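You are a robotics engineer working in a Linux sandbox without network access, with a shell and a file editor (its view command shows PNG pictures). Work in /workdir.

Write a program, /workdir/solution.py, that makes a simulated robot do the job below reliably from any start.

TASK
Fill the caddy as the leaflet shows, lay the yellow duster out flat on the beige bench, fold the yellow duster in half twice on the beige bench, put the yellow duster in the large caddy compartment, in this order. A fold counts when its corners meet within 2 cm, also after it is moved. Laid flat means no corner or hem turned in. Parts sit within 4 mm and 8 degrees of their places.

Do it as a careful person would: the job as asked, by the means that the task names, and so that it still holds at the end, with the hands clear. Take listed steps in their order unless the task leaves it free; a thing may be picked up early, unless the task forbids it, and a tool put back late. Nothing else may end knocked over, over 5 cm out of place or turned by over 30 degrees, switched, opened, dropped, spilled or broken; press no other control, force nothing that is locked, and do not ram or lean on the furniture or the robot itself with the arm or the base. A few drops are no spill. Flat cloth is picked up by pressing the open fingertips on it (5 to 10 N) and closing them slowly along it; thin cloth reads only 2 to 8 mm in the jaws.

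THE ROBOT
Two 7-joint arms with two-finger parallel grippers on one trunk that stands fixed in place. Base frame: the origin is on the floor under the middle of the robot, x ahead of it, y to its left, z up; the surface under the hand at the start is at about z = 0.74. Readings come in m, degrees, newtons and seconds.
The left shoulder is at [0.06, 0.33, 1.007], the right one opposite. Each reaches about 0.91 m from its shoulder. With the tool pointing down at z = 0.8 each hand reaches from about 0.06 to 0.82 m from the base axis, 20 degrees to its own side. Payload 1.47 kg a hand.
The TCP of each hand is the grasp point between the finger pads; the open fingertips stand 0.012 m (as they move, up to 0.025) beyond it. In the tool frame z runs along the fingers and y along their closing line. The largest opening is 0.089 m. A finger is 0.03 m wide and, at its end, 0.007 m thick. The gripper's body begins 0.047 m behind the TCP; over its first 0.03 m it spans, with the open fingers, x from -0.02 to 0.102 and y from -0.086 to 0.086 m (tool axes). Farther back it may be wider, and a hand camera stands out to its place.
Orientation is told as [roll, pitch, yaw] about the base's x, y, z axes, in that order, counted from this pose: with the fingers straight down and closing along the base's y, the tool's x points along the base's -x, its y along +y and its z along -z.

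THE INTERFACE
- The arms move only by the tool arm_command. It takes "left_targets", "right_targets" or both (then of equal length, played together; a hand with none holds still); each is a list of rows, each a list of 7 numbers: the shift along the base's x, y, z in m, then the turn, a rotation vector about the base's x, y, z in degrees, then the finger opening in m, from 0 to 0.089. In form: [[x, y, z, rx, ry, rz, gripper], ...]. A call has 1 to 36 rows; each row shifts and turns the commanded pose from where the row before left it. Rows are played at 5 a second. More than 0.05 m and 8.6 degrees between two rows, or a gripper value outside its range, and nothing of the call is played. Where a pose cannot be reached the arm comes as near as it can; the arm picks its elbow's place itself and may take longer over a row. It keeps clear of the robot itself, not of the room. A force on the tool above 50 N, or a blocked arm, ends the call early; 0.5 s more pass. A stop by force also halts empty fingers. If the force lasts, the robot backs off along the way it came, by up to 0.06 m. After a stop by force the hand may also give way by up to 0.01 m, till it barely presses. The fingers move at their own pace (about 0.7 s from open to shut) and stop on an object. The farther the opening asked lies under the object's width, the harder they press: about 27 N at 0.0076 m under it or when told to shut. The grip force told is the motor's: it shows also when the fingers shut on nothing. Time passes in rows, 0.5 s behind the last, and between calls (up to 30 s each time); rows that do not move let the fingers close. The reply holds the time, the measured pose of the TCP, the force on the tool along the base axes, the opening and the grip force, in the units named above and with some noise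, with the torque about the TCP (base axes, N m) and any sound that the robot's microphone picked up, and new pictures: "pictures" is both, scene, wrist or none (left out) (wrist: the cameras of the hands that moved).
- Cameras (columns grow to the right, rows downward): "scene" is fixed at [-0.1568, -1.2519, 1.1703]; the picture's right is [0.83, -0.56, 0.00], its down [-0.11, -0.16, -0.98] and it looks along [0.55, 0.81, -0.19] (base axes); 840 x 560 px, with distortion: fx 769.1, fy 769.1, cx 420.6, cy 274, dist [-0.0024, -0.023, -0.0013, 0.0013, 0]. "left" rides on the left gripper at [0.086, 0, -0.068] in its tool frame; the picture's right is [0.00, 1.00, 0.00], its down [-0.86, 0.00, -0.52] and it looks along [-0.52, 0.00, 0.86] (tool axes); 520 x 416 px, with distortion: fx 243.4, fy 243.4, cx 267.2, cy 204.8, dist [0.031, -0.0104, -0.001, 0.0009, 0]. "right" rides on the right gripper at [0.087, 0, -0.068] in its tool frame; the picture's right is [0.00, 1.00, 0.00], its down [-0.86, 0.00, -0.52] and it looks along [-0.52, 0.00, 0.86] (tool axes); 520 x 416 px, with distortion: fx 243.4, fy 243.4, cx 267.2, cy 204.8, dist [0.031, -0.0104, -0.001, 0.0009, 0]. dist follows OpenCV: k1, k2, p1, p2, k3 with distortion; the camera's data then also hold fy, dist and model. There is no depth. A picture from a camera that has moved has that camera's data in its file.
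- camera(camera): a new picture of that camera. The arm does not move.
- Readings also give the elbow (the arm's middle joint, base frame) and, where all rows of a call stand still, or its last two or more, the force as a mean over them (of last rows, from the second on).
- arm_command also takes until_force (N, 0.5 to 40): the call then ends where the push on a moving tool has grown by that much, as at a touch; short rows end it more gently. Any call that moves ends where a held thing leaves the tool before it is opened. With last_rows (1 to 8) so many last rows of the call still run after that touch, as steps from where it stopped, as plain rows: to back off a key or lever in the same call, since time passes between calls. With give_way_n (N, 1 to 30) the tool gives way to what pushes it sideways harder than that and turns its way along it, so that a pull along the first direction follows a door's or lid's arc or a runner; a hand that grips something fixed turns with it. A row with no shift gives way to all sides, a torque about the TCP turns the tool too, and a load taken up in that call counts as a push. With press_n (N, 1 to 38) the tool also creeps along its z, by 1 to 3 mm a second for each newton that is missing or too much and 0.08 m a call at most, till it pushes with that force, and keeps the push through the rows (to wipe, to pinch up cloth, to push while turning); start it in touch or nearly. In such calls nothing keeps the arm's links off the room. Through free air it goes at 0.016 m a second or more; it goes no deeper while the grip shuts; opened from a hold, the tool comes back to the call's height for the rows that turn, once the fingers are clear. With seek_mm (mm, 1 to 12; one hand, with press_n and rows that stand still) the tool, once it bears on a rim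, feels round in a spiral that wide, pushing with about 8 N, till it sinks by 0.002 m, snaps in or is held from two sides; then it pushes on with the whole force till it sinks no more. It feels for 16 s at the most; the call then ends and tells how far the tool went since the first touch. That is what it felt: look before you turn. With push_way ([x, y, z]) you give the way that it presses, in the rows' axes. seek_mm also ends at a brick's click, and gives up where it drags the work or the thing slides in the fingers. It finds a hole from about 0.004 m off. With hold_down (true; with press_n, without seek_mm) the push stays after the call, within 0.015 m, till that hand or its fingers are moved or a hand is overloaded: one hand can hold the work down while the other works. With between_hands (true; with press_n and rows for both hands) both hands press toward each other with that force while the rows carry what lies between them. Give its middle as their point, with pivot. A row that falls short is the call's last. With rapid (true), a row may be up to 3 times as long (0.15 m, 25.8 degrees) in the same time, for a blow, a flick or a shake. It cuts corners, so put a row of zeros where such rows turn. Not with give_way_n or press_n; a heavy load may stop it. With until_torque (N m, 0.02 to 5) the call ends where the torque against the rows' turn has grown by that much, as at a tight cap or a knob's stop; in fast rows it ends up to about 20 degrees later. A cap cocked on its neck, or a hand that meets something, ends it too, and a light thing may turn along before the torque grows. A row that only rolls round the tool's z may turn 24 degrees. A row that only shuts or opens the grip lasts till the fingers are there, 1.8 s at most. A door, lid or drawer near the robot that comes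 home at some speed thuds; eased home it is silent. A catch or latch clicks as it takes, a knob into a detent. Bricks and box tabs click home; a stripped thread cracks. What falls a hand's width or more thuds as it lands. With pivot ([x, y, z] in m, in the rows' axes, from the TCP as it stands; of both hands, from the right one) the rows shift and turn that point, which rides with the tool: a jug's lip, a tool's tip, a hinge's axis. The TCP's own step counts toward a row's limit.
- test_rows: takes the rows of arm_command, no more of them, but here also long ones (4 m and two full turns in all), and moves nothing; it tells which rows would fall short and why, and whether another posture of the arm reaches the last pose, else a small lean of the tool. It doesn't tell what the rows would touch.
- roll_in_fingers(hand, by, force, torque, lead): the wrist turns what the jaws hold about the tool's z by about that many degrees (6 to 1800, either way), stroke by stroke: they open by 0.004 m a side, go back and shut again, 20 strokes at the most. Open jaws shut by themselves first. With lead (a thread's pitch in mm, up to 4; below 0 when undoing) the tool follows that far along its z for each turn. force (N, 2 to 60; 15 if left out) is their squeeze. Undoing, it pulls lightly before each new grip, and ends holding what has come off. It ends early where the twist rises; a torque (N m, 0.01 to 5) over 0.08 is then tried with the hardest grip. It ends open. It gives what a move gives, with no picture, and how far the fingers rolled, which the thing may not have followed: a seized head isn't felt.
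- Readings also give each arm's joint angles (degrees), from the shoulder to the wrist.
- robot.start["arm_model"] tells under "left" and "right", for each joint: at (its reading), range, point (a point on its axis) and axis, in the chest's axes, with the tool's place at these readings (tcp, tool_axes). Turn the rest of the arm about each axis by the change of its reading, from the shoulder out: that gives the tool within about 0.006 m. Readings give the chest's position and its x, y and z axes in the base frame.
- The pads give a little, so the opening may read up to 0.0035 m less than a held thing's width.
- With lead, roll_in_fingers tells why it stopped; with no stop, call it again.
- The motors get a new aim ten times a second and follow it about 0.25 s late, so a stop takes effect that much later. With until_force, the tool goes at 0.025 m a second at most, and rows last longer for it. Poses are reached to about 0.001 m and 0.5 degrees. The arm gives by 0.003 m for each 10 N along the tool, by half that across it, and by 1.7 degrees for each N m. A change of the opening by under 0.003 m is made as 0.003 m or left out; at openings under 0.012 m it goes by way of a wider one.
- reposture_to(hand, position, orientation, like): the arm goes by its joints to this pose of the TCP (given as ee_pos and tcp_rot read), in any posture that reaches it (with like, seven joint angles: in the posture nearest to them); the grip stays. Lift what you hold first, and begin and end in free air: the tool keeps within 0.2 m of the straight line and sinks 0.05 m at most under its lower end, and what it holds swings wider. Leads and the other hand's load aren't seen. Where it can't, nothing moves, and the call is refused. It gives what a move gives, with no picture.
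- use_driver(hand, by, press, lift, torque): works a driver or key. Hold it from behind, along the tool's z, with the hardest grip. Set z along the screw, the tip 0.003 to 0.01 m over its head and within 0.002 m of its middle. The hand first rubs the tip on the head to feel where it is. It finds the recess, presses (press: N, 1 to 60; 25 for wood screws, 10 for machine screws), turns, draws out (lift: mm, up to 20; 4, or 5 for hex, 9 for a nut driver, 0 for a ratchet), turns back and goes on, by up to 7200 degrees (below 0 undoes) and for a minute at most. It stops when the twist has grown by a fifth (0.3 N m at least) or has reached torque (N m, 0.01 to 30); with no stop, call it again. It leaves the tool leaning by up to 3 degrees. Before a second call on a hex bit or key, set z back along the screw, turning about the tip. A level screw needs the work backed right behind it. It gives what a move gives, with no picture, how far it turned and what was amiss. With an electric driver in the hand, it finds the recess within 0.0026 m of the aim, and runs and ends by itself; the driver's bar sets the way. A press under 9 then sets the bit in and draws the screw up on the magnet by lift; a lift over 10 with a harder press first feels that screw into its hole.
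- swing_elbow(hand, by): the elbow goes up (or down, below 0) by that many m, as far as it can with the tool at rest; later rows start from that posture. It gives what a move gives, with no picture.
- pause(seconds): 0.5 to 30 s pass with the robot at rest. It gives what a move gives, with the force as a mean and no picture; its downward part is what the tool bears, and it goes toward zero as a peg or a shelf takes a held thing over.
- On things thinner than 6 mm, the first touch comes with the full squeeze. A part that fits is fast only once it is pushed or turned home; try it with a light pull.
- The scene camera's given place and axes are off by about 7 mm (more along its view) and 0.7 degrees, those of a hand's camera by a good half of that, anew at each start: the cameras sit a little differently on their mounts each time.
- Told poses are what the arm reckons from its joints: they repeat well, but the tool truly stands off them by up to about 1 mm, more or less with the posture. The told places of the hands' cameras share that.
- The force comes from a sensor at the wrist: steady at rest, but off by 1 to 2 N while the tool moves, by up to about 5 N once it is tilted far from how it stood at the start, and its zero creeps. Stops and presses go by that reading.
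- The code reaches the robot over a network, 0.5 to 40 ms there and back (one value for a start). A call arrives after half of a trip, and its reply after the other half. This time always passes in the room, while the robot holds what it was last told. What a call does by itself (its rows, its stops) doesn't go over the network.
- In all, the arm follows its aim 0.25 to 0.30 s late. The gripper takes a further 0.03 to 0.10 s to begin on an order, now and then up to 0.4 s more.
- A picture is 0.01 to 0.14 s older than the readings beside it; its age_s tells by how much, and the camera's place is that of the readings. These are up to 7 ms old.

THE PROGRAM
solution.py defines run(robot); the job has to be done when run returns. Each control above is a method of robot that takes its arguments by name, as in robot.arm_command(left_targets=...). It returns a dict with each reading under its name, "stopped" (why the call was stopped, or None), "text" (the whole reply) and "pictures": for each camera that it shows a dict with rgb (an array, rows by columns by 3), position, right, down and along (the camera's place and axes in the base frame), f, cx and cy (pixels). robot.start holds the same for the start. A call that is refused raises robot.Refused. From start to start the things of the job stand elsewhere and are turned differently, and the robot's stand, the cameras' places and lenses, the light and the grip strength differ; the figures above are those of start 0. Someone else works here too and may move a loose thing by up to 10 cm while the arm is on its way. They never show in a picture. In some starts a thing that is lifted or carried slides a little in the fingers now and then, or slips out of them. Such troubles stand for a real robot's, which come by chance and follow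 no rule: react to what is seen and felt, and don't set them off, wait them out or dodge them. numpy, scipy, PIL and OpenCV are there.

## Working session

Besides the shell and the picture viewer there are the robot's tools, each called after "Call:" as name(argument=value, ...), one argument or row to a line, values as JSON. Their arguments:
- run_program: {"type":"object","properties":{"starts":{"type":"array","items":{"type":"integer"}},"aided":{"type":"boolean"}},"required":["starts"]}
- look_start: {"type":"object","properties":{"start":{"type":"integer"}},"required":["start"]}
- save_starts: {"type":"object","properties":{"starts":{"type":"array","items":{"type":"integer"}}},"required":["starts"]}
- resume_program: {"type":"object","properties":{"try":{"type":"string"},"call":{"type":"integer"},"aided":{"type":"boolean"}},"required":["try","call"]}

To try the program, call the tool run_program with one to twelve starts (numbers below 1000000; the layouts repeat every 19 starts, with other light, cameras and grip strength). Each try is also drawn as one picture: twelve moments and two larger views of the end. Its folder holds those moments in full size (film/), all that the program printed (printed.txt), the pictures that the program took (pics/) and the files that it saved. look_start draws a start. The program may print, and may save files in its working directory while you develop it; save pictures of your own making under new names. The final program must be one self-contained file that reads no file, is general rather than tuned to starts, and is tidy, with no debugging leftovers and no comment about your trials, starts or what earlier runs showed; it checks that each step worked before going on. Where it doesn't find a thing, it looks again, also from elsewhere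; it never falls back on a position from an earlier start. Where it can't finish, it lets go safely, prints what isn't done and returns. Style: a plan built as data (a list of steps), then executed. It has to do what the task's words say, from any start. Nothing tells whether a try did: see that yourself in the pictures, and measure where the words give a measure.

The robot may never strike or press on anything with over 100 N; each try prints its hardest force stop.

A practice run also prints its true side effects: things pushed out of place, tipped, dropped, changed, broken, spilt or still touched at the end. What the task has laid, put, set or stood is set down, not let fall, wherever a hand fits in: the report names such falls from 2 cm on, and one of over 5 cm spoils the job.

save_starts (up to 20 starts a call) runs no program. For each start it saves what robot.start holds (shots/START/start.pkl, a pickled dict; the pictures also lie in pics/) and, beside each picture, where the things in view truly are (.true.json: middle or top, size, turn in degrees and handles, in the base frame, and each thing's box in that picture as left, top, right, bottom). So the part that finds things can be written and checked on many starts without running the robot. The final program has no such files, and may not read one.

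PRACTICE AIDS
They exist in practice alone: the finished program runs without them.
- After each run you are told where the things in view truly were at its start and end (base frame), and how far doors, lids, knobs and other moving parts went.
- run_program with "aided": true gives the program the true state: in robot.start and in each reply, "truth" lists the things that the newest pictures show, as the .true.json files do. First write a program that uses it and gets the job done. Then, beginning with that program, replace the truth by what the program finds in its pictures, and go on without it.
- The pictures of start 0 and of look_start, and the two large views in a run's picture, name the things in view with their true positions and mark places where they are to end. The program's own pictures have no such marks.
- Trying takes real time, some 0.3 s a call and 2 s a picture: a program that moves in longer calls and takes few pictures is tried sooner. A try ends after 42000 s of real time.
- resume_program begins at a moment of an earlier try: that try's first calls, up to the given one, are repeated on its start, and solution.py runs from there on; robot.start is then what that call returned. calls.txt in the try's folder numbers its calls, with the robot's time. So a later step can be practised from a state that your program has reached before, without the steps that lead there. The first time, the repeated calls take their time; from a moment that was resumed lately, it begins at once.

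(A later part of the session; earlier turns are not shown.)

```bash
cd /workdir && cat src/00_head.py src/10_hands.py
```

```text
"""Fill a cleaning caddy, then spread, fold and stow a duster, with two arms and their hand cameras."""
import copy
import math
from contextlib import suppress
from dataclasses import dataclass, replace
from functools import partial
from itertools import pairwise, permutations, product
from typing import Callable

import cv2
import numpy as np
from scipy import ndimage
from scipy.optimize import least_squares
from scipy.spatial import ConvexHull, cKDTree
from scipy.spatial.transform import Rotation

LEFT, RIGHT = HANDS = ("left", "right")
SHOULDER = {LEFT: np.array([0.06, 0.33, 1.007]), RIGHT: np.array([0.06, -0.33, 1.007])}
TOOL_DOWN = np.diag([-1.0, 1.0, -1.0])
CAMERA_IN_TOOL = np.array([0.086, 0.0, -0.068])
CAMERA_TILT = 31.0
OPEN = 0.089
AHEAD, ACROSS, UP = np.eye(3)

BENCH, BENCH_DEPTH = 0.74, 0.6
BEIGE = np.array([1.08, 1.0, 0.82])
CADDY_HALF = np.array([0.103, 0.153])
CADDY_FLOOR = BENCH + 0.003
CADDY_RIM = BENCH + 0.05
CLEAR = BENCH + 0.21


class Trouble(Exception):
    """A step could not be done."""


class Lost(Trouble):
    """Something is not where it was thought to be, in the hand or on the bench."""


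# ---------------------------------------------------------------- geometry

def vec(*values):
    return np.array(values, float)


def at(point, z):
    return vec(point[0], point[1], z)


def heading(degrees):
    return vec(math.cos(math.radians(degrees)), math.sin(math.radians(degrees)), 0.0)


def bearing(vector):
    return math.degrees(math.atan2(vector[1], vector[0]))


def level(vector):
    """The horizontal unit vector along the given one."""
    return at(vector, 0.0) / max(math.hypot(vector[0], vector[1]), 1e-9)


def left_of(vector):
    return vec(-vector[1], vector[0], 0.0)


def norm(vector):
    return float(np.linalg.norm(vector))


def wrap(degrees, period=360.0):
    return (degrees + period / 2) % period - period / 2


def turn(vector):
    return Rotation.from_rotvec(vector, degrees=True).as_matrix()


def tool(yaw, pitch=0.0, roll=0.0):
    """The tool's axes; the camera is on the side opposite to the yaw's heading."""
    return Rotation.from_euler("xyz", [roll, pitch, yaw], degrees=True).as_matrix() @ TOOL_DOWN


def leaning(yaw, lean):
    return turn(at(lean, 0.0)) @ tool(yaw)


def yaw_and_lean(axes):
    back = -axes[:, 2]
    lean = level(np.cross(UP, back)) * math.degrees(math.atan2(math.hypot(back[0], back[1]), back[2]))
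    return bearing(-(turn(-lean) @ axes)[:, 0]), lean


def tip_length(opening):
    """How far the fingertips stand beyond the TCP."""
    return math.sqrt(0.055 ** 2 - (opening / 2 - 0.009) ** 2) - 0.030


def box(xs, ys, zs):
    return np.array([(x, y, z) for x in xs for y in ys for z in zs], float)


def rings(*profile, count=24):
    """Points on circles about the z axis, each given by its radius and its height over the bench."""
    return np.array([heading(angle) * radius + UP * (BENCH + height)
                     for radius, height in profile for angle in np.arange(count) * 360 / count])


def gripper_blocks(opening):
    """Blocks in the tool's frame that hold the pads, fingers, knuckles and links, the body, wrist and camera."""
    pad, finger, knuckle = opening / 2 + vec(0.007, 0.012, 0.032)
    link, tip = opening * 0.4 + 0.051, tip_length(opening)
    return np.array([[(-0.016, 0.016), (-pad, pad), (-0.02, tip)],
                     [(-0.016, 0.016), (-finger, finger), (-0.02, tip - 0.009)],
                     [(-0.016, 0.016), (-knuckle, knuckle), (-0.035, -0.01)],
                     [(-0.016, 0.016), (-link, link), (-0.1, -0.03)],
                     [(-0.03, 0.03), (-0.054, 0.054), (-0.1, -0.045)],
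                     [(-0.053, 0.04), (-0.05, 0.05), (-0.2, -0.085)],
                     [(0.03, 0.108), (-0.013, 0.013), (-0.125, -0.058)]])


def finger_parts(opening):
    """The corners, in the tool's frame, of what the hand's camera sees of both fingers."""
    parts = []
    for (xs, (_, outer), zs), inner in zip(gripper_blocks(opening), vec(0.5, 0.5, 0.5, 0.25) * opening):
        parts += [box(xs, (side * inner, side * outer), zs) for side in (-1, 1)]
    return parts


def gripper_corners(place, axes, opening):
    return np.concatenate([box(*block) for block in gripper_blocks(opening)]) @ axes.T + place


def gripper_gaps(place, axes, opening, points, first_block=0):
    """Each point's distance from the gripper."""
    blocks, local = gripper_blocks(opening)[first_block:], ((points - place) @ axes)[:, None]
    beyond = np.maximum(blocks[:, :, 0] - local, local - blocks[:, :, 1])
    return (np.linalg.norm(np.maximum(beyond, 0), axis=2) + np.minimum(beyond.max(2), 0)).min(1)


@dataclass
class Pose:
    """A place and a turn on the bench, or so much above it."""
    x: float
    y: float
    yaw: float
    lift: float = 0.0

    @property
    def centre(self):
        return vec(self.x, self.y, self.lift)

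    @property
    def axes(self):
        return turn(UP * self.yaw)

    def world(self, points):
        return np.asarray(points, float) @ self.axes.T + self.centre

    def local(self, points):
        return (np.asarray(points, float) - self.centre) @ self.axes

    def then(self, inner):
        """The pose on the bench of something given in this one's frame."""
        return Pose(*self.world(inner.centre)[:2], self.yaw + inner.yaw, self.lift + inner.lift)

    def sees(self, other):
        """The other pose in this one's frame."""
        x, y, lift = self.local(other.centre)
        return Pose(x, y, wrap(other.yaw - self.yaw), lift)


@dataclass
class Lie:
    """Any place and turn of a thing: where its own point `own` is, and its axes."""
    middle: np.ndarray
    axes: np.ndarray
    own: np.ndarray

    @property
    def centre(self):
        return at(self.middle, 0.0)

    def world(self, points):
        return (points - self.own) @ self.axes.T + self.middle

    def shifted(self, shift):
        return replace(self, middle=self.middle + shift)


# ---------------------------------------------------------------- moving

class Arm:
    """The joints of one arm, to choose postures with the elbow upright and to foresee reach."""

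    def __init__(self, hand, model, chest):
        self.hand = hand
        self.side = 1 if hand == LEFT else -1
        self.rest = np.array(model["at"], float)
        self.points = np.array([*model["point"], model["tcp"]], float) + chest
        self.spins = np.array(model["axis"], float)
        self.axes = np.array(model["tool_axes"], float).T

    def outward(self, place):
        return bearing(place - SHOULDER[self.hand])

    def forward(self, joints):
        """The joints' places and the TCP, the joints' axes, and the tool's axes."""
        points, spins, axes = self.points.copy(), self.spins.copy(), np.eye(3)
        for k, own in enumerate(turn(self.spins * (joints - self.rest)[:, None])):
            spins[k] = axes @ self.spins[k]
            axes = axes @ own
            points[k + 1] = points[k] + axes @ (self.points[k + 1] - self.points[k])
        return points, spins, axes @ self.axes

    def solve(self, place, axes):
        """Joint angles for the pose, well within the joints' ends, or None."""
        out = self.outward(place - 0.25 * axes[:, 2])
        wrist = (yaw_and_lean(axes)[0] - out) % 360 - 180
        joints, free = vec(-self.side * out, 10, 0, 105, 0, 65, self.side * wrist), [0, 1, 3, 4, 5, 6]
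        for _ in range(25):
            points, spins, now = self.forward(joints)
            error = np.concatenate([place - points[7], 0.3 * Rotation.from_matrix(axes @ now.T).as_rotvec()])
            if norm(error) < 1e-4:
                fine = joints[3] > 42 and joints[3] < 170 and joints[5] > 12 and abs(joints[6]) < 165
                return joints if fine and abs(joints[4]) < 90 else None
            slopes = np.hstack([np.cross(spins, points[7] - points[:7]), 0.3 * spins])[free].T
            change = np.degrees(np.linalg.solve(slopes.T @ slopes + 2e-5 * np.eye(6), slopes.T @ error))
            joints[free] += change * min(1.0, 25 / np.abs(change).max())
        return None

    def drawn_in(self, joints, distance):
        """The posture with the tool so much nearer to the shoulder, if there is one."""
        points, _, axes = self.forward(joints)
        nearer = self.solve(points[7] - distance * heading(self.outward(points[7])), axes) if distance else None
        return joints if nearer is None else nearer

    def leftmost(self, joints):
        """How far the housings of the elbow and the wrist stand out along y."""
        points, spins, _ = self.forward(joints)
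        return max(points[k, 1] + length * spins[k, 1] + radius * math.sqrt(max(1 - spins[k, 1] ** 2, 0))
                   for k, length, radius in ((3, 0.13, 0.045), (5, 0.088, 0.035)))


@dataclass
class Aim:
    """A waypoint of one hand; what is left out stays as it is."""
    place: np.ndarray = None
    axes: np.ndarray = None
    opening: float = None


class Hands:
    """Both arms: their latest readings, their moves and their cameras."""

    def __init__(self, robot):
        self.robot = robot
        self.reading = robot.start
        self.arm = {hand: Arm(hand, robot.start["arm_model"][hand], robot.start["chest position"]) for hand in HANDS}
        self.aim = {hand: Aim(self.place(hand), self.axes(hand), OPEN) for hand in HANDS}
        self.mount = {hand: np.zeros(6) for hand in HANDS}
        self.gains = {hand: np.ones(3) for hand in HANDS}
        self.walls = SHOULDER[LEFT][:2] + vec(0.75, 0.2)
        self.walls[1] -= min(self.wall_gap(LEFT, self.joints(LEFT), OPEN), 0)

    def place(self, hand):
        return np.array(self.reading[hand + "_ee_pos"], float)

    def axes(self, hand):
        roll, pitch, yaw = self.reading[hand + "_tcp_rot"]
        return tool(yaw, pitch, roll)

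    def force(self, hand):
        return np.array(self.reading.get(hand + "_mean force", self.reading[hand + "_wrist_force"]), float)

    def width(self, hand):
        return self.reading[hand + "_grip_width"]

    def squeeze(self, hand):
        return self.reading[hand + "_grip_force"]

    def joints(self, hand):
        return np.array(self.reading[hand + "_joint angles"], float)

    def plan(self, paths, step, spin):
        """Rows along the waypoints. The wrist turns the way that keeps the camera from facing its shoulder."""
        rows, state = {hand: [] for hand in paths}, {}
        for hand in paths:
            yaw, lean = yaw_and_lean(self.aim[hand].axes)
            wound = self.arm[hand].outward(self.place(hand)) + 180 + self.arm[hand].side * self.joints(hand)[6]
            state[hand] = (self.aim[hand].place, wound + wrap(yaw - wound), lean, self.aim[hand].opening)
        for aims in zip(*paths.values()):
            before, count = dict(state), 1
            for hand, aim in zip(paths, aims):
                place, yaw, lean, opening = state[hand]
                place = place if aim.place is None else aim.place
                if aim.axes is not None:
                    (yaw, lean), out = yaw_and_lean(aim.axes), self.arm[hand].outward(place)
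                    yaw = out + (yaw - out) % 360
                state[hand] = (place, yaw, lean, opening if aim.opening is None else aim.opening)
                angle = math.hypot(yaw - before[hand][1], norm(lean - before[hand][2]))
                count = max(count, math.ceil(max(norm(place - before[hand][0]) / step, angle / spin) - 1e-6))
            for hand in paths:
                (start, yaw0, lean0, _), (place, yaw, lean, opening) = before[hand], state[hand]
                stages = [leaning(yaw0 + (yaw - yaw0) * k, lean0 + (lean - lean0) * k)
                          for k in np.linspace(0, 1, count + 1)]
                for last, following in pairwise(stages):
                    twist = Rotation.from_matrix(following @ last.T).as_rotvec(degrees=True)
                    rows[hand].append([float(value) for value in (*(place - start) / count, *twist, opening)])
        return rows

    def note_aim(self, hand, place, axes, opening):
        """Keeps track of the commanded pose, from which rows count; the readings take out its drift."""
        shift, twist = self.place(hand) - place, Rotation.from_matrix(self.axes(hand) @ axes.T).as_rotvec(degrees=True)
        trust = 1.0 if norm(shift) > 0.002 or norm(twist) > 1.0 else 0.3
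        self.aim[hand] = Aim(place + trust * shift, turn(trust * twist) @ axes, opening)

    def play(self, rows, **options):
        """Plays the rows; tells whether all of them were played."""
        for first in range(0, len(next(iter(rows.values()))), 36):
            parts = {hand: its_rows[first:first + 36] for hand, its_rows in rows.items()}
            self.reading = self.robot.arm_command(**{hand + "_targets": parts[hand] for hand in parts}, **options)
            for hand, part in parts.items():
                passed = [(self.aim[hand].place, self.aim[hand].axes)]
                for row in np.repeat(part, 10, 0) / 10:
                    passed.append((passed[-1][0] + row[:3], turn(row[3:6]) @ passed[-1][1]))
                if self.reading["stopped"]:
                    passed.sort(key=lambda pose: -norm(pose[0] - self.place(hand)))
                self.note_aim(hand, *passed[-1], part[-1][6])
            if self.reading["stopped"] or "out of reach" in self.reading["text"]:
                return False
        return True

    def move(self, paths, step=0.04, spin=8.0, **options):
        return self.play(self.plan(paths, step, spin), **options)

    def go(self, hand, *aims, **options):
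        return self.move({hand: aims}, **options)

    def shift(self, hand, offset, **options):
        return self.go(hand, Aim(self.aim[hand].place + offset), **options)

    def wait(self, hands, rows=2):
        return self.move({hand: [Aim()] * rows for hand in hands})

    def grip(self, hands, opening, rows=3):
        return self.move({hand: [Aim(opening=opening)] * rows for hand in hands})

    def wall_gap(self, hand, joints, opening):
        """How far the arm stays from the wall behind the bench and from the one at its left end."""
        points, _, axes = self.arm[hand].forward(joints)
        gaps = self.walls - gripper_corners(points[7], axes, opening)[:, :2]
        return min(gaps.min(), self.walls[1] - self.arm[hand].leftmost(joints))

    def posture(self, hand, place, axes, opening=OPEN):
        """Joint angles for the pose that keep the arm off the walls, or None."""
        joints = self.arm[hand].solve(place, axes)
        return joints if joints is not None and self.wall_gap(hand, joints, opening) > 0 else None

    def route(self, hand, start, goal, opening):
        """The postures to pass between two; near a wall the arm first swings or draws away from it."""
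        options = []
        for draw, swing in product((0, 0.05, 0.1), range(0, 50, 5)):
            detour = [self.arm[hand].drawn_in(joints, draw) + swing * np.eye(7)[0] for joints in (start, goal)]
            way = [start, *detour, goal] if swing or draw else [start, goal]
            gaps = [self.wall_gap(hand, stage, opening) for leg in pairwise(way) for stage in np.linspace(*leg, 14)]
            options.append((min(gaps), way))
            if min(gaps) >= min(gaps[0], gaps[-1], 0):
                return way
        return max(options, key=lambda option: option[0])[1]

    def travel(self, hand, place, axes):
        """A long way through free air, by the joints; tells whether the hand kept what it held."""
        goal = self.arm[hand].solve(place, axes)
        if goal is None:
            raise Trouble(f"the {hand} hand cannot reach {np.round(place, 2)}")
        for joints in self.route(hand, self.joints(hand), goal, self.aim[hand].opening)[1:]:
            points, _, its_axes = self.arm[hand].forward(joints)
            angles = Rotation.from_matrix(its_axes @ TOOL_DOWN).as_euler("xyz", degrees=True)
            try:
                self.reading = self.robot.reposture_to(hand=hand, position=points[7].tolist(),
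                                                       orientation=angles.tolist(), like=joints.tolist())
                self.note_aim(hand, points[7], its_axes, self.aim[hand].opening)
            except self.robot.Refused:
                self.go(hand, Aim(points[7], its_axes))
            if "left the tool" in str(self.reading["stopped"]):
                return False
            if self.reading["stopped"]:
                raise Lost(f"something is in the way of the {hand} hand")
        return True

    def rise(self, hand, z=CLEAR):
        """Goes up to the height; where the arm is too short for that, it draws in on the way."""
        place, path = self.aim[hand].place, []
        for height in np.arange(z, place[2] + 0.004, -0.03)[::-1]:
            for _ in range(3):
                if self.arm[hand].solve(at(place, height), self.axes(hand)) is None and norm(place[:2]) > 0.6:
                    place = place + 0.01 * level(SHOULDER[hand] - place)
            path.append(Aim(at(place, height)))
        return not path or self.go(hand, *path)

    def come_down_to(self, hand, place, axes):
        """Travels at a clear height to above the pose, or as near to that as the arm reaches, and goes down to it."""
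        over = at(place, max(place[2], CLEAR + 0.1 * (1 + axes[2, 2])))
        for _ in range(10):
            if self.arm[hand].solve(over, axes) is None:
                over = over + 0.01 * level(SHOULDER[hand] - place)
        self.rise(hand)
        return self.travel(hand, over, axes) and (norm(over - place) < 0.001 or self.go(hand, Aim(place, axes)))

    def holds(self, hand):
        return self.width(hand) > 0.0015 and self.squeeze(hand) > 1.2

    def let_go(self, hand):
        """Sets down what the hand may hold, right under it, and opens it."""
        if self.holds(hand):
            self.go(hand, Aim(at(self.aim[hand].place, BENCH + 0.03)), step=0.004, until_force=3.0)
            self.grip([hand], min(self.width(hand) + 0.025, OPEN))

    def park(self, hand):
        self.rise(hand)
        self.travel(hand, SHOULDER[hand] + vec(0.33, -0.2 * (hand == RIGHT), 0.05), tool(180.0))

    def look(self, hand):
        fingers = [part @ self.axes(hand).T + self.place(hand) for part in finger_parts(self.width(hand))]
        return View(self.robot.camera(camera=hand)["pictures"][hand], self.mount[hand], self.gains[hand], fingers)

    def balance(self, hand, view, bench):
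        """Takes the colour cast out of the camera's pictures, by points that mostly lie on bare bench."""
        pixels = view.project(bench)
        if view.shows(pixels).any():
            colour = np.median(view.sample(view.smooth, pixels)[view.shows(pixels)], 0)
            self.gains[hand] *= BEIGE * colour[1] / colour

    def look_from(self, hand, place, axes):
        """A picture taken at rest with the tool at that pose."""
        self.rise(hand)
        self.travel(hand, place, axes)
        self.wait([hand], 1)
        return self.look(hand)

    def look_at(self, hand, target, yaw, slant, distance):
        """A picture of the target along about that heading and that far from straight down; None if out of reach."""
        for change, its_slant in product((0, 15, -15, 30, -30), np.radians((slant, slant - 8))):
            sight = heading(yaw + change) * math.sin(its_slant) - UP * math.cos(its_slant)
            axes = tool(yaw + change, max(CAMERA_TILT - 8 - slant, 0))
            place = target - distance * sight - axes @ CAMERA_IN_TOOL
            place = place - sight * max(CLEAR - place[2], 0) / -sight[2]
            if self.posture(hand, place, axes) is not None:
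                return self.look_from(hand, place, axes)
        return None
```

```bash
cd /workdir && ls -d runs/091* 2>/dev/null | head -3; ls | head -50; ls dev tools | head -120
```

```text
runs/091_start540
runs/091_start541
runs/091_start542
dev
pics
runs
shots
solution.py
solution_088.py
src
src_ctx11
src_ctx12
src_ctx13
src_ctx14a
src_ctx15a
src_ctx5
src_ctx6
src_ctx7
src_ctx8
src_ctx9
start0
tools
viz
dev:
arm.py
c.py
d.py
e.py
explore_base.py
f.py
g.py
h.py
k.py
m.py
r.py
s.py
wrap.py
x0.py

tools:
a.py
b.sh
both.py
bott.py
cal.py
cal2.py
casts.py
chain.py
chamf.py
chamf2.py
chamf3.py
chamf4.py
cloth.py
corners.py
curl.py
drops.py
ends.pkl
ends.py
final.sh
firstflat.py
flat.py
flatq.py
folds.py
hand.py
hunts.py
jaws.py
judge.py
last.sh
layouts.py
lib.py
lines.py
loc.py
montage.py
mv.py
mv2.py
mv3.py
mv4.py
names.py
notch.py
peeks.py
plans.py
q.py
qs.py
r.sh
reach.py
resc.py
ruf.py
s.sh
sheets.py
shots.py
spr.py
sub.py
sum.py
surv.py
tops.py
trk.py
views.py
```

```bash
cd /workdir && ls runs/091_start549 | head -20; cat runs/091_start549/printed.txt | head -30; grep -n -i "body\|short" runs/091_start549/log.txt | cut -c1-400 | head -20; cat dev/wrap.py | head -120
```

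```text
calls.txt
film
film.png
log.txt
pics
printed.txt
solution.py
v_0004.pkl
v_0005.pkl
v_0008.pkl
v_0011.pkl
v_0014.pkl
v_0017.pkl
v_0020.pkl
v_0023.pkl
v_0027.pkl
v_0029.pkl
v_0034.pkl
v_0037.pkl
v_0040.pkl
Looking again: the long divider is not in the hand.
Could not put the duster in the large compartment: the duster's side could not be gripped.
Could not put the duster in the large compartment: the duster's side could not be gripped.
Could not fold the duster in half again: the duster's corners do not meet.
Could not fold the duster in half again: the duster's corners do not meet.
The job is done.
134:STEP put the far short divider in its place
135:PLAN far short divider (378.0,293.3,0.00) (545.7,276.8,-0.87) 0.09 [0.     0.     0.7855] (89.99999999999999, array([ 0., -0.,  0.]))
140:follow far short divider 1 1.0 (378.7,294.1,-0.01) (0.3,-0.1,0.01)
143:follow far short divider 1 1.0 (378.1,294.2,-0.06) (0.9,-0.2,0.06)
149:INHAND far short divider gripped [-0.1  0.7  0.1] yaw 0 tilt 1 w 0.0031 24.8 
151:LOAD far short divider 0.2 -0.3
154:INHAND far short divider lifted [ 0.4 -0.3  0.2] yaw 0 tilt 0 w 0.0029 24.6 
166:DOWN far short divider (0.0,0.0,0.00) 0.0011 [0.04, -0.04, 0.0]
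168:INHAND far short divider down [-0.1  0.1  0.1] yaw 0 tilt 0 w 0.0029 25.1 
183:follow far short divider 3 0.85 (544.7,277.9,-0.94) (0.3,0.1,-0.06)
184:SITS far short divider (-0.3,0.8,0.01) true (0.8,0.6,0.00)
185:STEP put the near short divider in its place
186:PLAN near short divider (378.0,425.3,0.00) (476.9,278.3,179.05) 0.09 [0.     0.     0.7855] (-90.00000000000001, array([ 0., -0.,  0.]))
191:follow near short divider 1 1.0 (379.6,425.9,-0.06) (-0.6,0.1,0.06)
194:follow near short divider 1 0.98 (379.9,425.6,-0.04) (-0.9,0.4,0.04)
200:INHAND near short divider gripped [ 0.1  0.1 -1. ] yaw 0 tilt 0 w 0.0029 24.7 
202:LOAD near short divider 0.5 -0.5
205:INHAND near short divider lifted [ 0.4  0.2 -1.7] yaw 0 tilt 0 w 0.0029 24.7 
217:DOWN near short divider (0.0,0.0,0.00) 0.0 [0.07, -0.04, 0.0]
219:INHAND near short divider down [ 0.7  0.1 -1. ] yaw 0 tilt 0 w 0.0029 25.0 

import pickle as _pk, time as _tm, sys as _sys, traceback as _tb
np.set_printoptions(precision=4,suppress=True,linewidth=200)
_log=open('log.txt','w')
def log(*a): _log.write(' '.join(str(x) for x in a)+'\n'); _log.flush()
_print=print
def print(*a): _print(*a); log('PRINT',*a)
TRUTH={}
Pose.__repr__=lambda p:f"({p.x*1000:.1f},{p.y*1000:.1f},{wrap(p.yaw):.2f}"+(f",z{p.lift*1000:.0f})" if abs(p.lift)>1e-4 else ")")
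def tpose(n): t=TRUTH.get(n); return Pose(*t['centre'][:2],t['yaw']+90) if t else Pose(0,0,0)
def terr(part,pose):
    """true pose seen from the given one"""
    ns={'long divider':['long divider'],'sponge':['pink sponge'],'cream cleaner':['cream cleaner bottle'],'glass spray':['glass spray bottle']}.get(part.name,['short divider0','short divider1'])
    return min((replace(pose,lift=0).sees(tpose(n)) for n in ns),key=lambda p:norm(p.centre))
def tnames(part): return {'long divider':['long divider'],'sponge':['pink sponge'],'cream cleaner':['cream cleaner bottle'],'glass spray':['glass spray bottle']}.get(part.name,['short divider0','short divider1'])
def tslide(part,held):
    ts=[TRUTH[n] for n in tnames(part) if n in TRUTH]
    if not ts: return ''
    t=max(ts,key=lambda t:t['centre'][2]); d=held.sees(Pose(*t['centre'][:2],t['yaw']+90))
    return f"{replace(d,lift=0)} dz{(t['centre'][2]+t['size'][2]/2-held.lift-part.shape.top)*1000:.0f} tilt{t.get('tilt')}"
class _Rec:
    def __init__(s,r): s._r=r; s.start={"arm_model":ARM,**r.start}; s.Refused=r.Refused; s.n=0; s.last={}; s.t0=_tm.time(); s.clock=0; s.note(r.start)
    def note(s,r):
        k=0
        for t in r.get('truth') or []:
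            n=t['name']
            if n=='short divider': n+=str(k); k+=1
            TRUTH[n]=t
    def __getattr__(s,name):
        f=getattr(s._r,name)
        def call(**kw):
            r=f(**kw); s.n+=1; s.note(r); s.clock=r.get('clock',s.clock)
            fr=_sys._getframe(1); names=[]
            while fr and len(names)<3:
                n=fr.f_code.co_name
                if n not in ('play','move','go','look','shift','<module>','<lambda>','run','_run','<listcomp>','<genexpr>') and fr.f_code.co_filename==call.__code__.co_filename: names.append(n)
                fr=fr.f_back
            tag='<'.join(names)
            if name=='camera':
                p=r['pictures'][kw['camera']]
                _pk.dump({'tag':tag,'cam':kw['camera'],'truth':r.get('truth'),'reading':{k:v for k,v in getattr(s,'last',{}).items() if k not in('pictures','text')},'pic':dict(p)},open(f'v_{s.n:04d}.pkl','wb'))
                log(f'  #{s.n} camera {kw["camera"]} {tag}')
            elif name=='test_rows': log(f'  #{s.n} test {tag}',[str(v)[:110] for k,v in r.items() if 'short' in k])
            else:
                s.last=r
                hs=[h for h in HANDS if h+'_targets' in kw or kw.get('hand')==h] or HANDS
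                ex=[l[:150] for l in r['text'].split('\n') if not l.startswith(('clock','left_','right_','chest')) and 'joints allow' not in l]
                log(f'  #{s.n} {s.clock:.0f}s/{_tm.time()-s.t0:.0f} {tag}',*[f"{h[0]}:{np.array(r[h+'_ee_pos'])} {np.array(r[h+'_tcp_rot'])} F{np.array(r[h+'_wrist_force'])} T{np.array(r[h+'_torque'])} w{r[h+'_grip_width']} j{np.round(r[h+'_joint angles']).astype(int).tolist()}".replace('  ',' ') for h in hs],*ex)
            return r
        return call
_run=run
def run(robot):
    try: _run(_Rec(robot))
    except Exception as e: log(_tb.format_exc()); print("CRASH",repr(e))
def tcloth():
    t=TRUTH.get('yellow duster')
    if not t: return ''
    C=np.array(t['own_corners']); g=[round(norm(C[i]-C[j])*1000) for i,j in ((0,1),(1,2),(2,3),(3,0),(0,2),(1,3))]
    return f"open {t['lies_open']} top {t['top_z']} gaps {g} at {np.round(C.mean(0)[:2],3)} z {[int(z*1000-741) for z in C[:,2]]}"
def tnear(p):
    t=TRUTH.get('yellow duster')
    if not t: return ''
    d=np.linalg.norm((np.array(t['own_corners'])-p)[:,:2],axis=1); return f"c{d.argmin()}:{d.min()*1000:.0f}"
Pinch.__repr__=lambda p:f"({p.point[0]:.3f},{p.point[1]:.3f},{wrap(p.yaw):.0f})"
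def peek(H,tag,cam='scene'):
    H.robot.camera(camera=cam); t=TRUTH.get('yellow duster')
    if t: C=np.array(t['own_corners']); log('PEEK',tag,tcloth().split(' at ')[0],np.round((C-vec(*C.mean(0)[:2],0.741))*1000).astype(int).tolist())
def tin(H,part,grip,tag):
    H.look(LEFT); ts=[TRUTH[n] for n in tnames(part) if n in TRUTH]
    if not ts: return
    mid=part.shape.middle; c=grip.holding(mid,H.place(LEFT),H.axes(LEFT))
    t=min(ts,key=lambda t:norm(c-t['centre'])); d=(np.array(t['centre'])-c)@H.axes(LEFT)*1000
    yaw=wrap(t['yaw']+90-bearing((H.axes(LEFT)@grip.axes.T)[:,0]))
    log('INHAND',part.name,tag,np.round(d,1),'yaw',round(yaw),'tilt',t.get('tilt'),'w',H.width(LEFT),H.squeeze(LEFT),'BIG' if norm(d)>3.5 or t.get('tilt',0)>2 else '')
def tlie(part,lie):
    ts=[TRUTH[n] for n in tnames(part) if n in TRUTH]
    if not ts: return ''
    t=min(ts,key=lambda t:norm(lie.middle-t['centre']))
    return f"at {np.round(lie.middle,3)} err {np.round((lie.middle-t['centre'])*1000,1)} tilt {math.degrees(math.acos(np.clip(lie.axes[2,2],-1,1))):.0f}/{t['tilt']}"
def tcurl():
    t=TRUTH.get('yellow duster')
    if not t: return ''
    C=np.array(t['own_corners']); return [int(C[np.argmax(C@d),2]*1000-741) for d in DIAGONALS],t['lies_open']
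```

```bash
cd /workdir && grep -n "STEP\|SIDE\|SLIDE\|TAKE\|SEE\|QUARTER\|HALVE" runs/091_start549/log.txt | cut -c1-260 | head -120
```

```text
2:STEP find the kit
29:STEP put the long divider in its place
134:STEP put the far short divider in its place
185:STEP put the near short divider in its place
236:STEP put the sponge in its place
282:STEP put the cream cleaner in its place
348:STEP put the glass spray in its place
404:STEP check the filled caddy
424:STEP lay the duster out flat
438:SEE 0.384 0.0277 [197. 113. 233. 219.] curl 25 blunt 21.7 ruf 7613 open 0.41 top 0.791 gaps [84, 215, 156, 160, 186, 237] at [ 0.42  -0.012] z [0, 7, 0, 0]
469:SEE 1.029 0.0054 [303. 300. 307. 304.] curl 6 blunt 5.9 ruf 0 open 1.0 top 0.747 gaps [302, 300, 293, 303, 426, 421] at [ 0.497 -0.18 ] z [0, 0, 0, 6]
471:STEP fold the duster in half
472:HALVE 24 0 (0, 0) {'left': (0.513,-0.049,-96), 'right': (0.483,-0.312,84)} {'left': (0.474,-0.028,-90), 'right': (0.474,-0.292,90)}
497:SEE 0.523 0.0028 [152. 309. 153. 303.] curl 4 blunt 3.9 ruf 0 open 0.51 top 0.746 gaps [300, 2, 297, 7, 301, 296] at [ 0.336 -0.159] z [2, 1, 0, 0]
501:STEP fold the duster in half again
502:SIDE (411.7,-312.6,90.29) 0.3061 -0.1827
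503:SLIDE (410.9,-159.5,90.29) (357.0,20.0,0.00) -179.7075796526448
526:SEE 0.522 0.0032 [308. 152. 303. 153.] curl 1 blunt 4.2 ruf 0 open 0.53 top 0.746 gaps [301, 2, 298, 7, 302, 297] at [0.357 0.094] z [2, -1, -2, 0]
528:SIDE (204.4,19.4,0.21) 0.3053 0.0246
536:TAKE 0.0029 28.0
554:SEE 0.261 0.0039 [150. 155. 151. 154.] curl 13 blunt 4.1 ruf 0 open 0.27 top 0.756 gaps [1, 5, 6, 6, 5, 6] at [0.51  0.097] z [2, 3, 5, 0]
556:QUARTER (158.8,-15.2,0.05) 0.3061
559:STEP put the duster in the large compartment
560:SIDE (436.4,98.2,-88.43) 0.1544 -0.2074
561:SLIDE (438.5,21.1,-88.43) (281.2,20.0,0.00) 91.57397782209523
583:SEE 0.262 0.0035 [151. 150. 157. 153.] curl 14 blunt 4.4 ruf 0 open 0.27 top 0.758 gaps [2, 4, 7, 6, 6, 7] at [0.206 0.094] z [0, 2, 4, -1]
585:SIDE (202.2,20.6,-0.27) 0.1541 0.0268
607:SEE 0.262 0.0041 [151. 149. 157. 153.] curl 15 blunt 4.5 ruf 0 open 0.27 top 0.758 gaps [2, 4, 7, 6, 6, 7] at [0.206 0.094] z [0, 2, 4, -1]
609:SIDE (201.8,20.7,-0.31) 0.1542 0.0272
631:SEE 0.261 0.0038 [151. 149. 157. 153.] curl 15 blunt 4.6 ruf 0 open 0.27 top 0.758 gaps [2, 4, 7, 6, 6, 7] at [0.206 0.094] z [0, 2, 4, -1]
633:SIDE (202.2,20.7,-0.29) 0.1541 0.0268
655:SEE 0.262 0.0037 [152. 150. 157. 154.] curl 14 blunt 4.2 ruf 0 open 0.27 top 0.758 gaps [2, 4, 7, 6, 6, 7] at [0.206 0.094] z [0, 2, 4, -1]
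658:STEP lay the duster out flat
677:SEE 0.261 0.0038 [151. 150. 157. 153.] curl 14 blunt 4.4 ruf 0 open 0.27 top 0.758 gaps [2, 4, 7, 6, 6, 7] at [0.206 0.094] z [0, 2, 4, -1]
709:SEE 0.255 0.0359 [220.  56. 280. 136.] curl 22 blunt 11.1 ruf 1280 open 0.29 top 0.781 gaps [110, 171, 194, 59, 246, 74] at [ 0.448 -0.137] z [0, 0, 8, 26]
740:SEE 0.493 0.0562 [227. 427. 224.  99.] curl 3 blunt 4.5 ruf 0 open 0.52 top 0.757 gaps [298, 300, 297, 301, 436, 5] at [ 0.514 -0.183] z [12, 3, 14, 0]
771:SEE 0.875 0.005 [262. 291. 262. 308.] curl 14 blunt 6.7 ruf 1004 open 0.85 top 0.776 gaps [226, 291, 243, 306, 394, 364] at [ 0.493 -0.173] z [0, 10, 35, 0]
802:SEE 1.03 0.0047 [306. 301. 304. 304.] curl 12 blunt 6.1 ruf 0 open 0.98 top 0.753 gaps [304, 304, 300, 296, 432, 420] at [ 0.508 -0.156] z [0, 0, 0, 12]
804:STEP fold the duster in half
805:HALVE 24 0 (0, 0) {'left': (0.507,-0.025,-90), 'right': (0.509,-0.289,90)} {'left': (0.474,-0.028,-90), 'right': (0.474,-0.292,90)}
830:SEE 0.524 0.0038 [151. 308. 152. 308.] curl 9 blunt 4.6 ruf 0 open 0.51 top 0.751 gaps [7, 302, 8, 300, 308, 294] at [ 0.335 -0.16 ] z [0, 1, 1, 0]
834:STEP fold the duster in half again
835:SIDE (410.2,-314.5,90.31) 0.3082 -0.1812
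836:SLIDE (409.4,-160.4,90.31) (358.1,20.0,0.00) -179.68796460418795
859:SEE 0.526 0.0042 [306. 152. 309. 153.] curl 2 blunt 5.2 ruf 0 open 0.53 top 0.748 gaps [7, 303, 8, 302, 310, 295] at [0.358 0.094] z [-1, 0, 1, 0]
861:SIDE (204.3,19.1,0.11) 0.3078 0.0247
869:TAKE 0.0029 27.7
887:SEE 0.265 0.0035 [150. 155. 156. 154.] curl 10 blunt 4.5 ruf 0 open 0.28 top 0.755 gaps [2, 5, 8, 5, 8, 5] at [0.515 0.095] z [4, 3, 2, 0]
889:QUARTER (160.8,-17.0,0.17) 0.3082
892:STEP put the duster in the large compartment
893:SIDE (440.9,96.0,-89.56) 0.1545 -0.212
894:SLIDE (441.5,18.8,-89.56) (281.2,20.0,0.00) 90.44017977368792
917:SEE 0.266 0.0036 [152. 150. 156. 158.] curl 8 blunt 4.0 ruf 0 open 0.27 top 0.755 gaps [5, 6, 8, 9, 10, 5] at [0.206 0.095] z [6, 1, 0, -2]
919:SIDE (203.1,20.8,0.10) 0.1538 0.0259
941:SEE 0.266 0.0044 [152. 150. 156. 158.] curl 9 blunt 3.9 ruf 0 open 0.27 top 0.755 gaps [5, 6, 8, 9, 10, 5] at [0.206 0.095] z [6, 1, 0, -2]
943:SIDE (203.2,20.6,0.05) 0.1539 0.0258
965:SEE 0.266 0.004 [152. 150. 156. 158.] curl 9 blunt 3.5 ruf 0 open 0.27 top 0.755 gaps [5, 6, 8, 9, 10, 5] at [0.206 0.095] z [6, 1, 0, -2]
967:SIDE (203.1,20.7,0.18) 0.1538 0.0259
989:SEE 0.266 0.0039 [152. 150. 156. 158.] curl 9 blunt 3.8 ruf 0 open 0.27 top 0.755 gaps [5, 6, 8, 9, 10, 5] at [0.206 0.095] z [6, 1, 0, -2]
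992:STEP lay the duster out flat
1011:SEE 0.267 0.0033 [153. 150. 156. 159.] curl 8 blunt 3.9 ruf 0 open 0.27 top 0.755 gaps [5, 6, 8, 9, 10, 5] at [0.206 0.095] z [6, 1, 0, -2]
1041:SEE 0.273 0.0322 [301.  76. 244. 142.] curl 2 blunt 53.7 ruf 3031 open 0.31 top 0.803 gaps [190, 77, 159, 100, 258, 90] at [ 0.442 -0.181] z [0, 0, 0, 0]
1072:SEE 0.715 0.0226 [141. 333. 311. 307.] curl 1 blunt 12.0 ruf 3174 open 0.71 top 0.764 gaps [170, 269, 304, 293, 431, 171] at [ 0.471 -0.187] z [0, 1, 2, 0]
1103:SEE 1.033 0.0047 [305. 306. 304. 301.] curl 15 blunt 4.4 ruf 0 open 1.0 top 0.755 gaps [302, 300, 302, 302, 434, 419] at [ 0.508 -0.153] z [9, 0, 0, 14]
1134:SEE 1.032 0.0034 [301. 300. 306. 309.] curl 8 blunt 3.3 ruf 0 open 0.99 top 0.751 gaps [301, 296, 307, 307, 434, 423] at [ 0.513 -0.169] z [0, 7, 3, 0]
1136:STEP fold the duster in half
1137:HALVE 24 0 (0, 0) {'left': (0.509,-0.036,-88), 'right': (0.517,-0.302,92)} {'left': (0.474,-0.027,-90), 'right': (0.474,-0.293,90)}
1162:SEE 0.517 0.0057 [162. 303. 139. 310.] curl 12 blunt 6.2 ruf 70 open 0.51 top 0.761 gaps [35, 303, 9, 306, 297, 312] at [ 0.347 -0.171] z [0, 0, 0, 2]
1166:STEP fold the duster in half again
1167:SIDE (421.5,-317.7,93.98) 0.3064 -0.1925
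1168:SLIDE (410.9,-164.9,93.98) (357.2,20.0,0.00) -176.02404391892154
1191:SEE 0.517 0.0058 [302. 137. 310. 165.] curl 14 blunt 5.9 ruf 456 open 0.52 top 0.762 gaps [38, 300, 9, 306, 297, 309] at [0.356 0.083] z [0, -10, 0, 2]
1193:SIDE (204.8,18.9,0.33) 0.3056 0.0242
1201:TAKE 0.0029 27.9
1219:SEE 0.265 0.007 [150. 164. 157. 146.] curl 18 blunt 7.4 ruf 1021 open 0.28 top 0.769 gaps [39, 28, 10, 14, 14, 28] at [0.514 0.083] z [3, 13, 0, 2]
1221:QUARTER (156.5,-7.0,-4.64) 0.3064
1225:STEP lay the duster out flat
1244:SEE 0.264 0.0082 [149. 164. 156. 146.] curl 18 blunt 7.6 ruf 1010 open 0.28 top 0.769 gaps [39, 28, 10, 14, 14, 28] at [0.514 0.083] z [3, 13, 0, 2]
1274:SEE 0.273 0.0275 [241. 148. 158. 104.] curl 16 blunt 21.8 ruf 2933 open 0.3 top 0.787 gaps [149, 120, 124, 71, 144, 87] at [ 0.429 -0.154] z [3, 38, 0, 0]
1305:SEE 0.714 0.0073 [307. 219. 300. 201.] curl 14 blunt 4.7 ruf 16 open 0.7 top 0.76 gaps [157, 305, 104, 307, 317, 346] at [ 0.511 -0.176] z [0, 0, 0, 0]
1336:SEE 1.043 0.0035 [306. 304. 307. 306.] curl 13 blunt 4.1 ruf 0 open 1.0 top 0.753 gaps [304, 307, 305, 300, 432, 428] at [ 0.507 -0.159] z [0, 0, 0, 12]
1338:STEP fold the duster in half
1339:HALVE 24 0 (0, 0) {'left': (0.508,-0.026,-90), 'right': (0.508,-0.293,90)} {'left': (0.474,-0.027,-90), 'right': (0.474,-0.293,90)}
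1364:SEE 0.507 0.0061 [136. 305. 161. 305.] curl 6 blunt 5.0 ruf 400 open 0.51 top 0.758 gaps [10, 306, 73, 282, 297, 290] at [ 0.359 -0.159] z [0, 0, 0, 0]
1368:STEP fold the duster in half again
1369:SIDE (407.5,-308.3,87.57) 0.3047 -0.1785
1370:SLIDE (414.0,-156.1,87.57) (356.3,20.0,0.00) 177.56845511391154
1393:SEE 0.504 0.0066 [304. 160. 304. 136.] curl 9 blunt 5.6 ruf 447 open 0.5 top 0.758 gaps [10, 306, 70, 283, 297, 291] at [0.353 0.074] z [0, -1, 0, 0]
1395:SIDE (204.5,19.6,-0.05) 0.3039 0.0245
1403:TAKE 0.0029 27.9
1421:SEE 0.266 0.0066 [148. 167. 155. 148.] curl 26 blunt 6.6 ruf 1293 open 0.27 top 0.773 gaps [23, 27, 75, 48, 37, 52] at [0.512 0.08 ] z [6, 12, 0, 0]
1423:QUARTER (168.7,-1.4,-3.66) 0.3047
1427:STEP lay the duster out flat
1446:SEE 0.266 0.0051 [148. 167. 155. 147.] curl 27 blunt 6.1 ruf 1336 open 0.27 top 0.773 gaps [23, 27, 75, 48, 37, 52] at [0.512 0.08 ] z [6, 12, 0, 0]
1477:SEE 0.399 0.052 [359.  88. 217. 217.] curl 2 blunt 19.1 ruf 4343 open 0.42 top 0.777 gaps [177, 282, 88, 280, 368, 204] at [ 0.556 -0.164] z [0, 13, 0, 1]
1508:SEE 0.812 0.0243 [304. 316. 188. 308.] curl 3 blunt 23.3 ruf 526 open 0.8 top 0.762 gaps [269, 300, 183, 243, 409, 260] at [ 0.556 -0.121] z [0, 0, 0, 0]
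1539:SEE 1.032 0.0032 [305. 304. 305. 301.] curl 10 blunt 4.2 ruf 0 open 0.99 top 0.751 gaps [302, 299, 302, 303, 434, 419] at [ 0.509 -0.163] z [0, 10, 4, 0]
1570:SEE 1.016 0.0084 [308. 299. 293. 307.] curl 10 blunt 8.8 ruf 11 open 0.99 top 0.764 gaps [303, 300, 279, 291, 432, 396] at [ 0.534 -0.162] z [0, 0, 0, 23]
1601:SEE 1.035 0.0031 [305. 304. 306. 302.] curl 11 blunt 3.9 ruf 0 open 0.99 top 0.753 gaps [302, 299, 304, 300, 431, 421] at [ 0.509 -0.161] z [0, 12, 1, 0]
1632:SEE 1.04 0.0088 [307. 303. 306. 306.] curl 23 blunt 10.8 ruf 0 open 1.0 top 0.763 gaps [305, 303, 295, 298, 431, 418] at [ 0.505 -0.159] z [0, 0, 0, 22]
1663:SEE 0.948 0.0089 [257. 301. 301. 309.] curl 9 blunt 5.3 ruf 2390 open 0.92 top 0.758 gaps [231, 290, 303, 305, 425, 369] at [ 0.531 -0.188] z [0, 2, 6, 0]
1694:SEE 1.041 0.007 [306. 306. 305. 305.] curl 22 blunt 9.5 ruf 0 open 0.99 top 0.762 gaps [304, 297, 296, 300, 429, 416] at [ 0.506 -0.16 ] z [0, 0, 0, 21]
1725:SEE 1.051 0.0037 [307. 304. 308. 307.] curl 9 blunt 3.9 ruf 0 open 0.99 top 0.75 gaps [304, 302, 305, 305, 431, 429] at [ 0.509 -0.161] z [0, 9, 1, 0]
1727:STEP fold the duster in half
1728:HALVE 24 0 (0, 0) {'left': (0.508,-0.029,-90), 'right': (0.508,-0.296,90)} {'left': (0.474,-0.026,-90), 'right': (0.474,-0.294,90)}
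1753:SEE 0.513 0.0092 [151. 309. 146. 309.] curl 4 blunt 10.4 ruf 0 open 0.51 top 0.758 gaps [5, 307, 4, 305, 308, 304] at [ 0.337 -0.158] z [5, 0, 0, 2]
1757:STEP fold the duster in half again
1758:SIDE (410.0,-313.0,90.61) 0.3091 -0.181
1759:SLIDE (408.4,-158.4,90.61) (358.6,20.0,0.00) -179.3873088993691
1782:SEE 0.516 0.0099 [307. 145. 310. 154.] curl 3 blunt 10.1 ruf 0 open 0.51 top 0.759 gaps [11, 304, 4, 304, 308, 300] at [0.361 0.091] z [4, -6, 0, 2]
1784:SIDE (205.0,18.5,0.34) 0.3088 0.0239
1792:TAKE 0.0029 28.5
1810:SEE 0.256 0.0062 [149. 144. 156. 158.] curl 28 blunt 6.7 ruf 25 open 0.26 top 0.769 gaps [19, 19, 4, 5, 3, 17] at [0.518 0.092] z [2, 17, 0, 1]
1812:QUARTER (163.5,-16.9,0.71) 0.3091
1815:STEP put the duster in the large compartment
1816:SIDE (446.5,95.4,-91.47) 0.1507 -0.2175
1817:SLIDE (444.6,20.0,-91.47) (279.4,20.0,0.00) 88.53372205540589
1839:SEE 0.26 0.0052 [156. 151. 147. 157.] curl 25 blunt 6.6 ruf 0 open 0.27 top 0.767 gaps [19, 20, 4, 5, 3, 18] at [0.206 0.092] z [-1, 14, -3, -2]
1841:SIDE (203.1,21.7,-0.86) 0.1514 0.0259
1863:SEE 0.26 0.0057 [156. 150. 147. 157.] curl 26 blunt 6.6 ruf 0 open 0.27 top 0.767 gaps [19, 20, 4, 5, 3, 18] at [0.206 0.092] z [-1, 14, -3, -2]
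```

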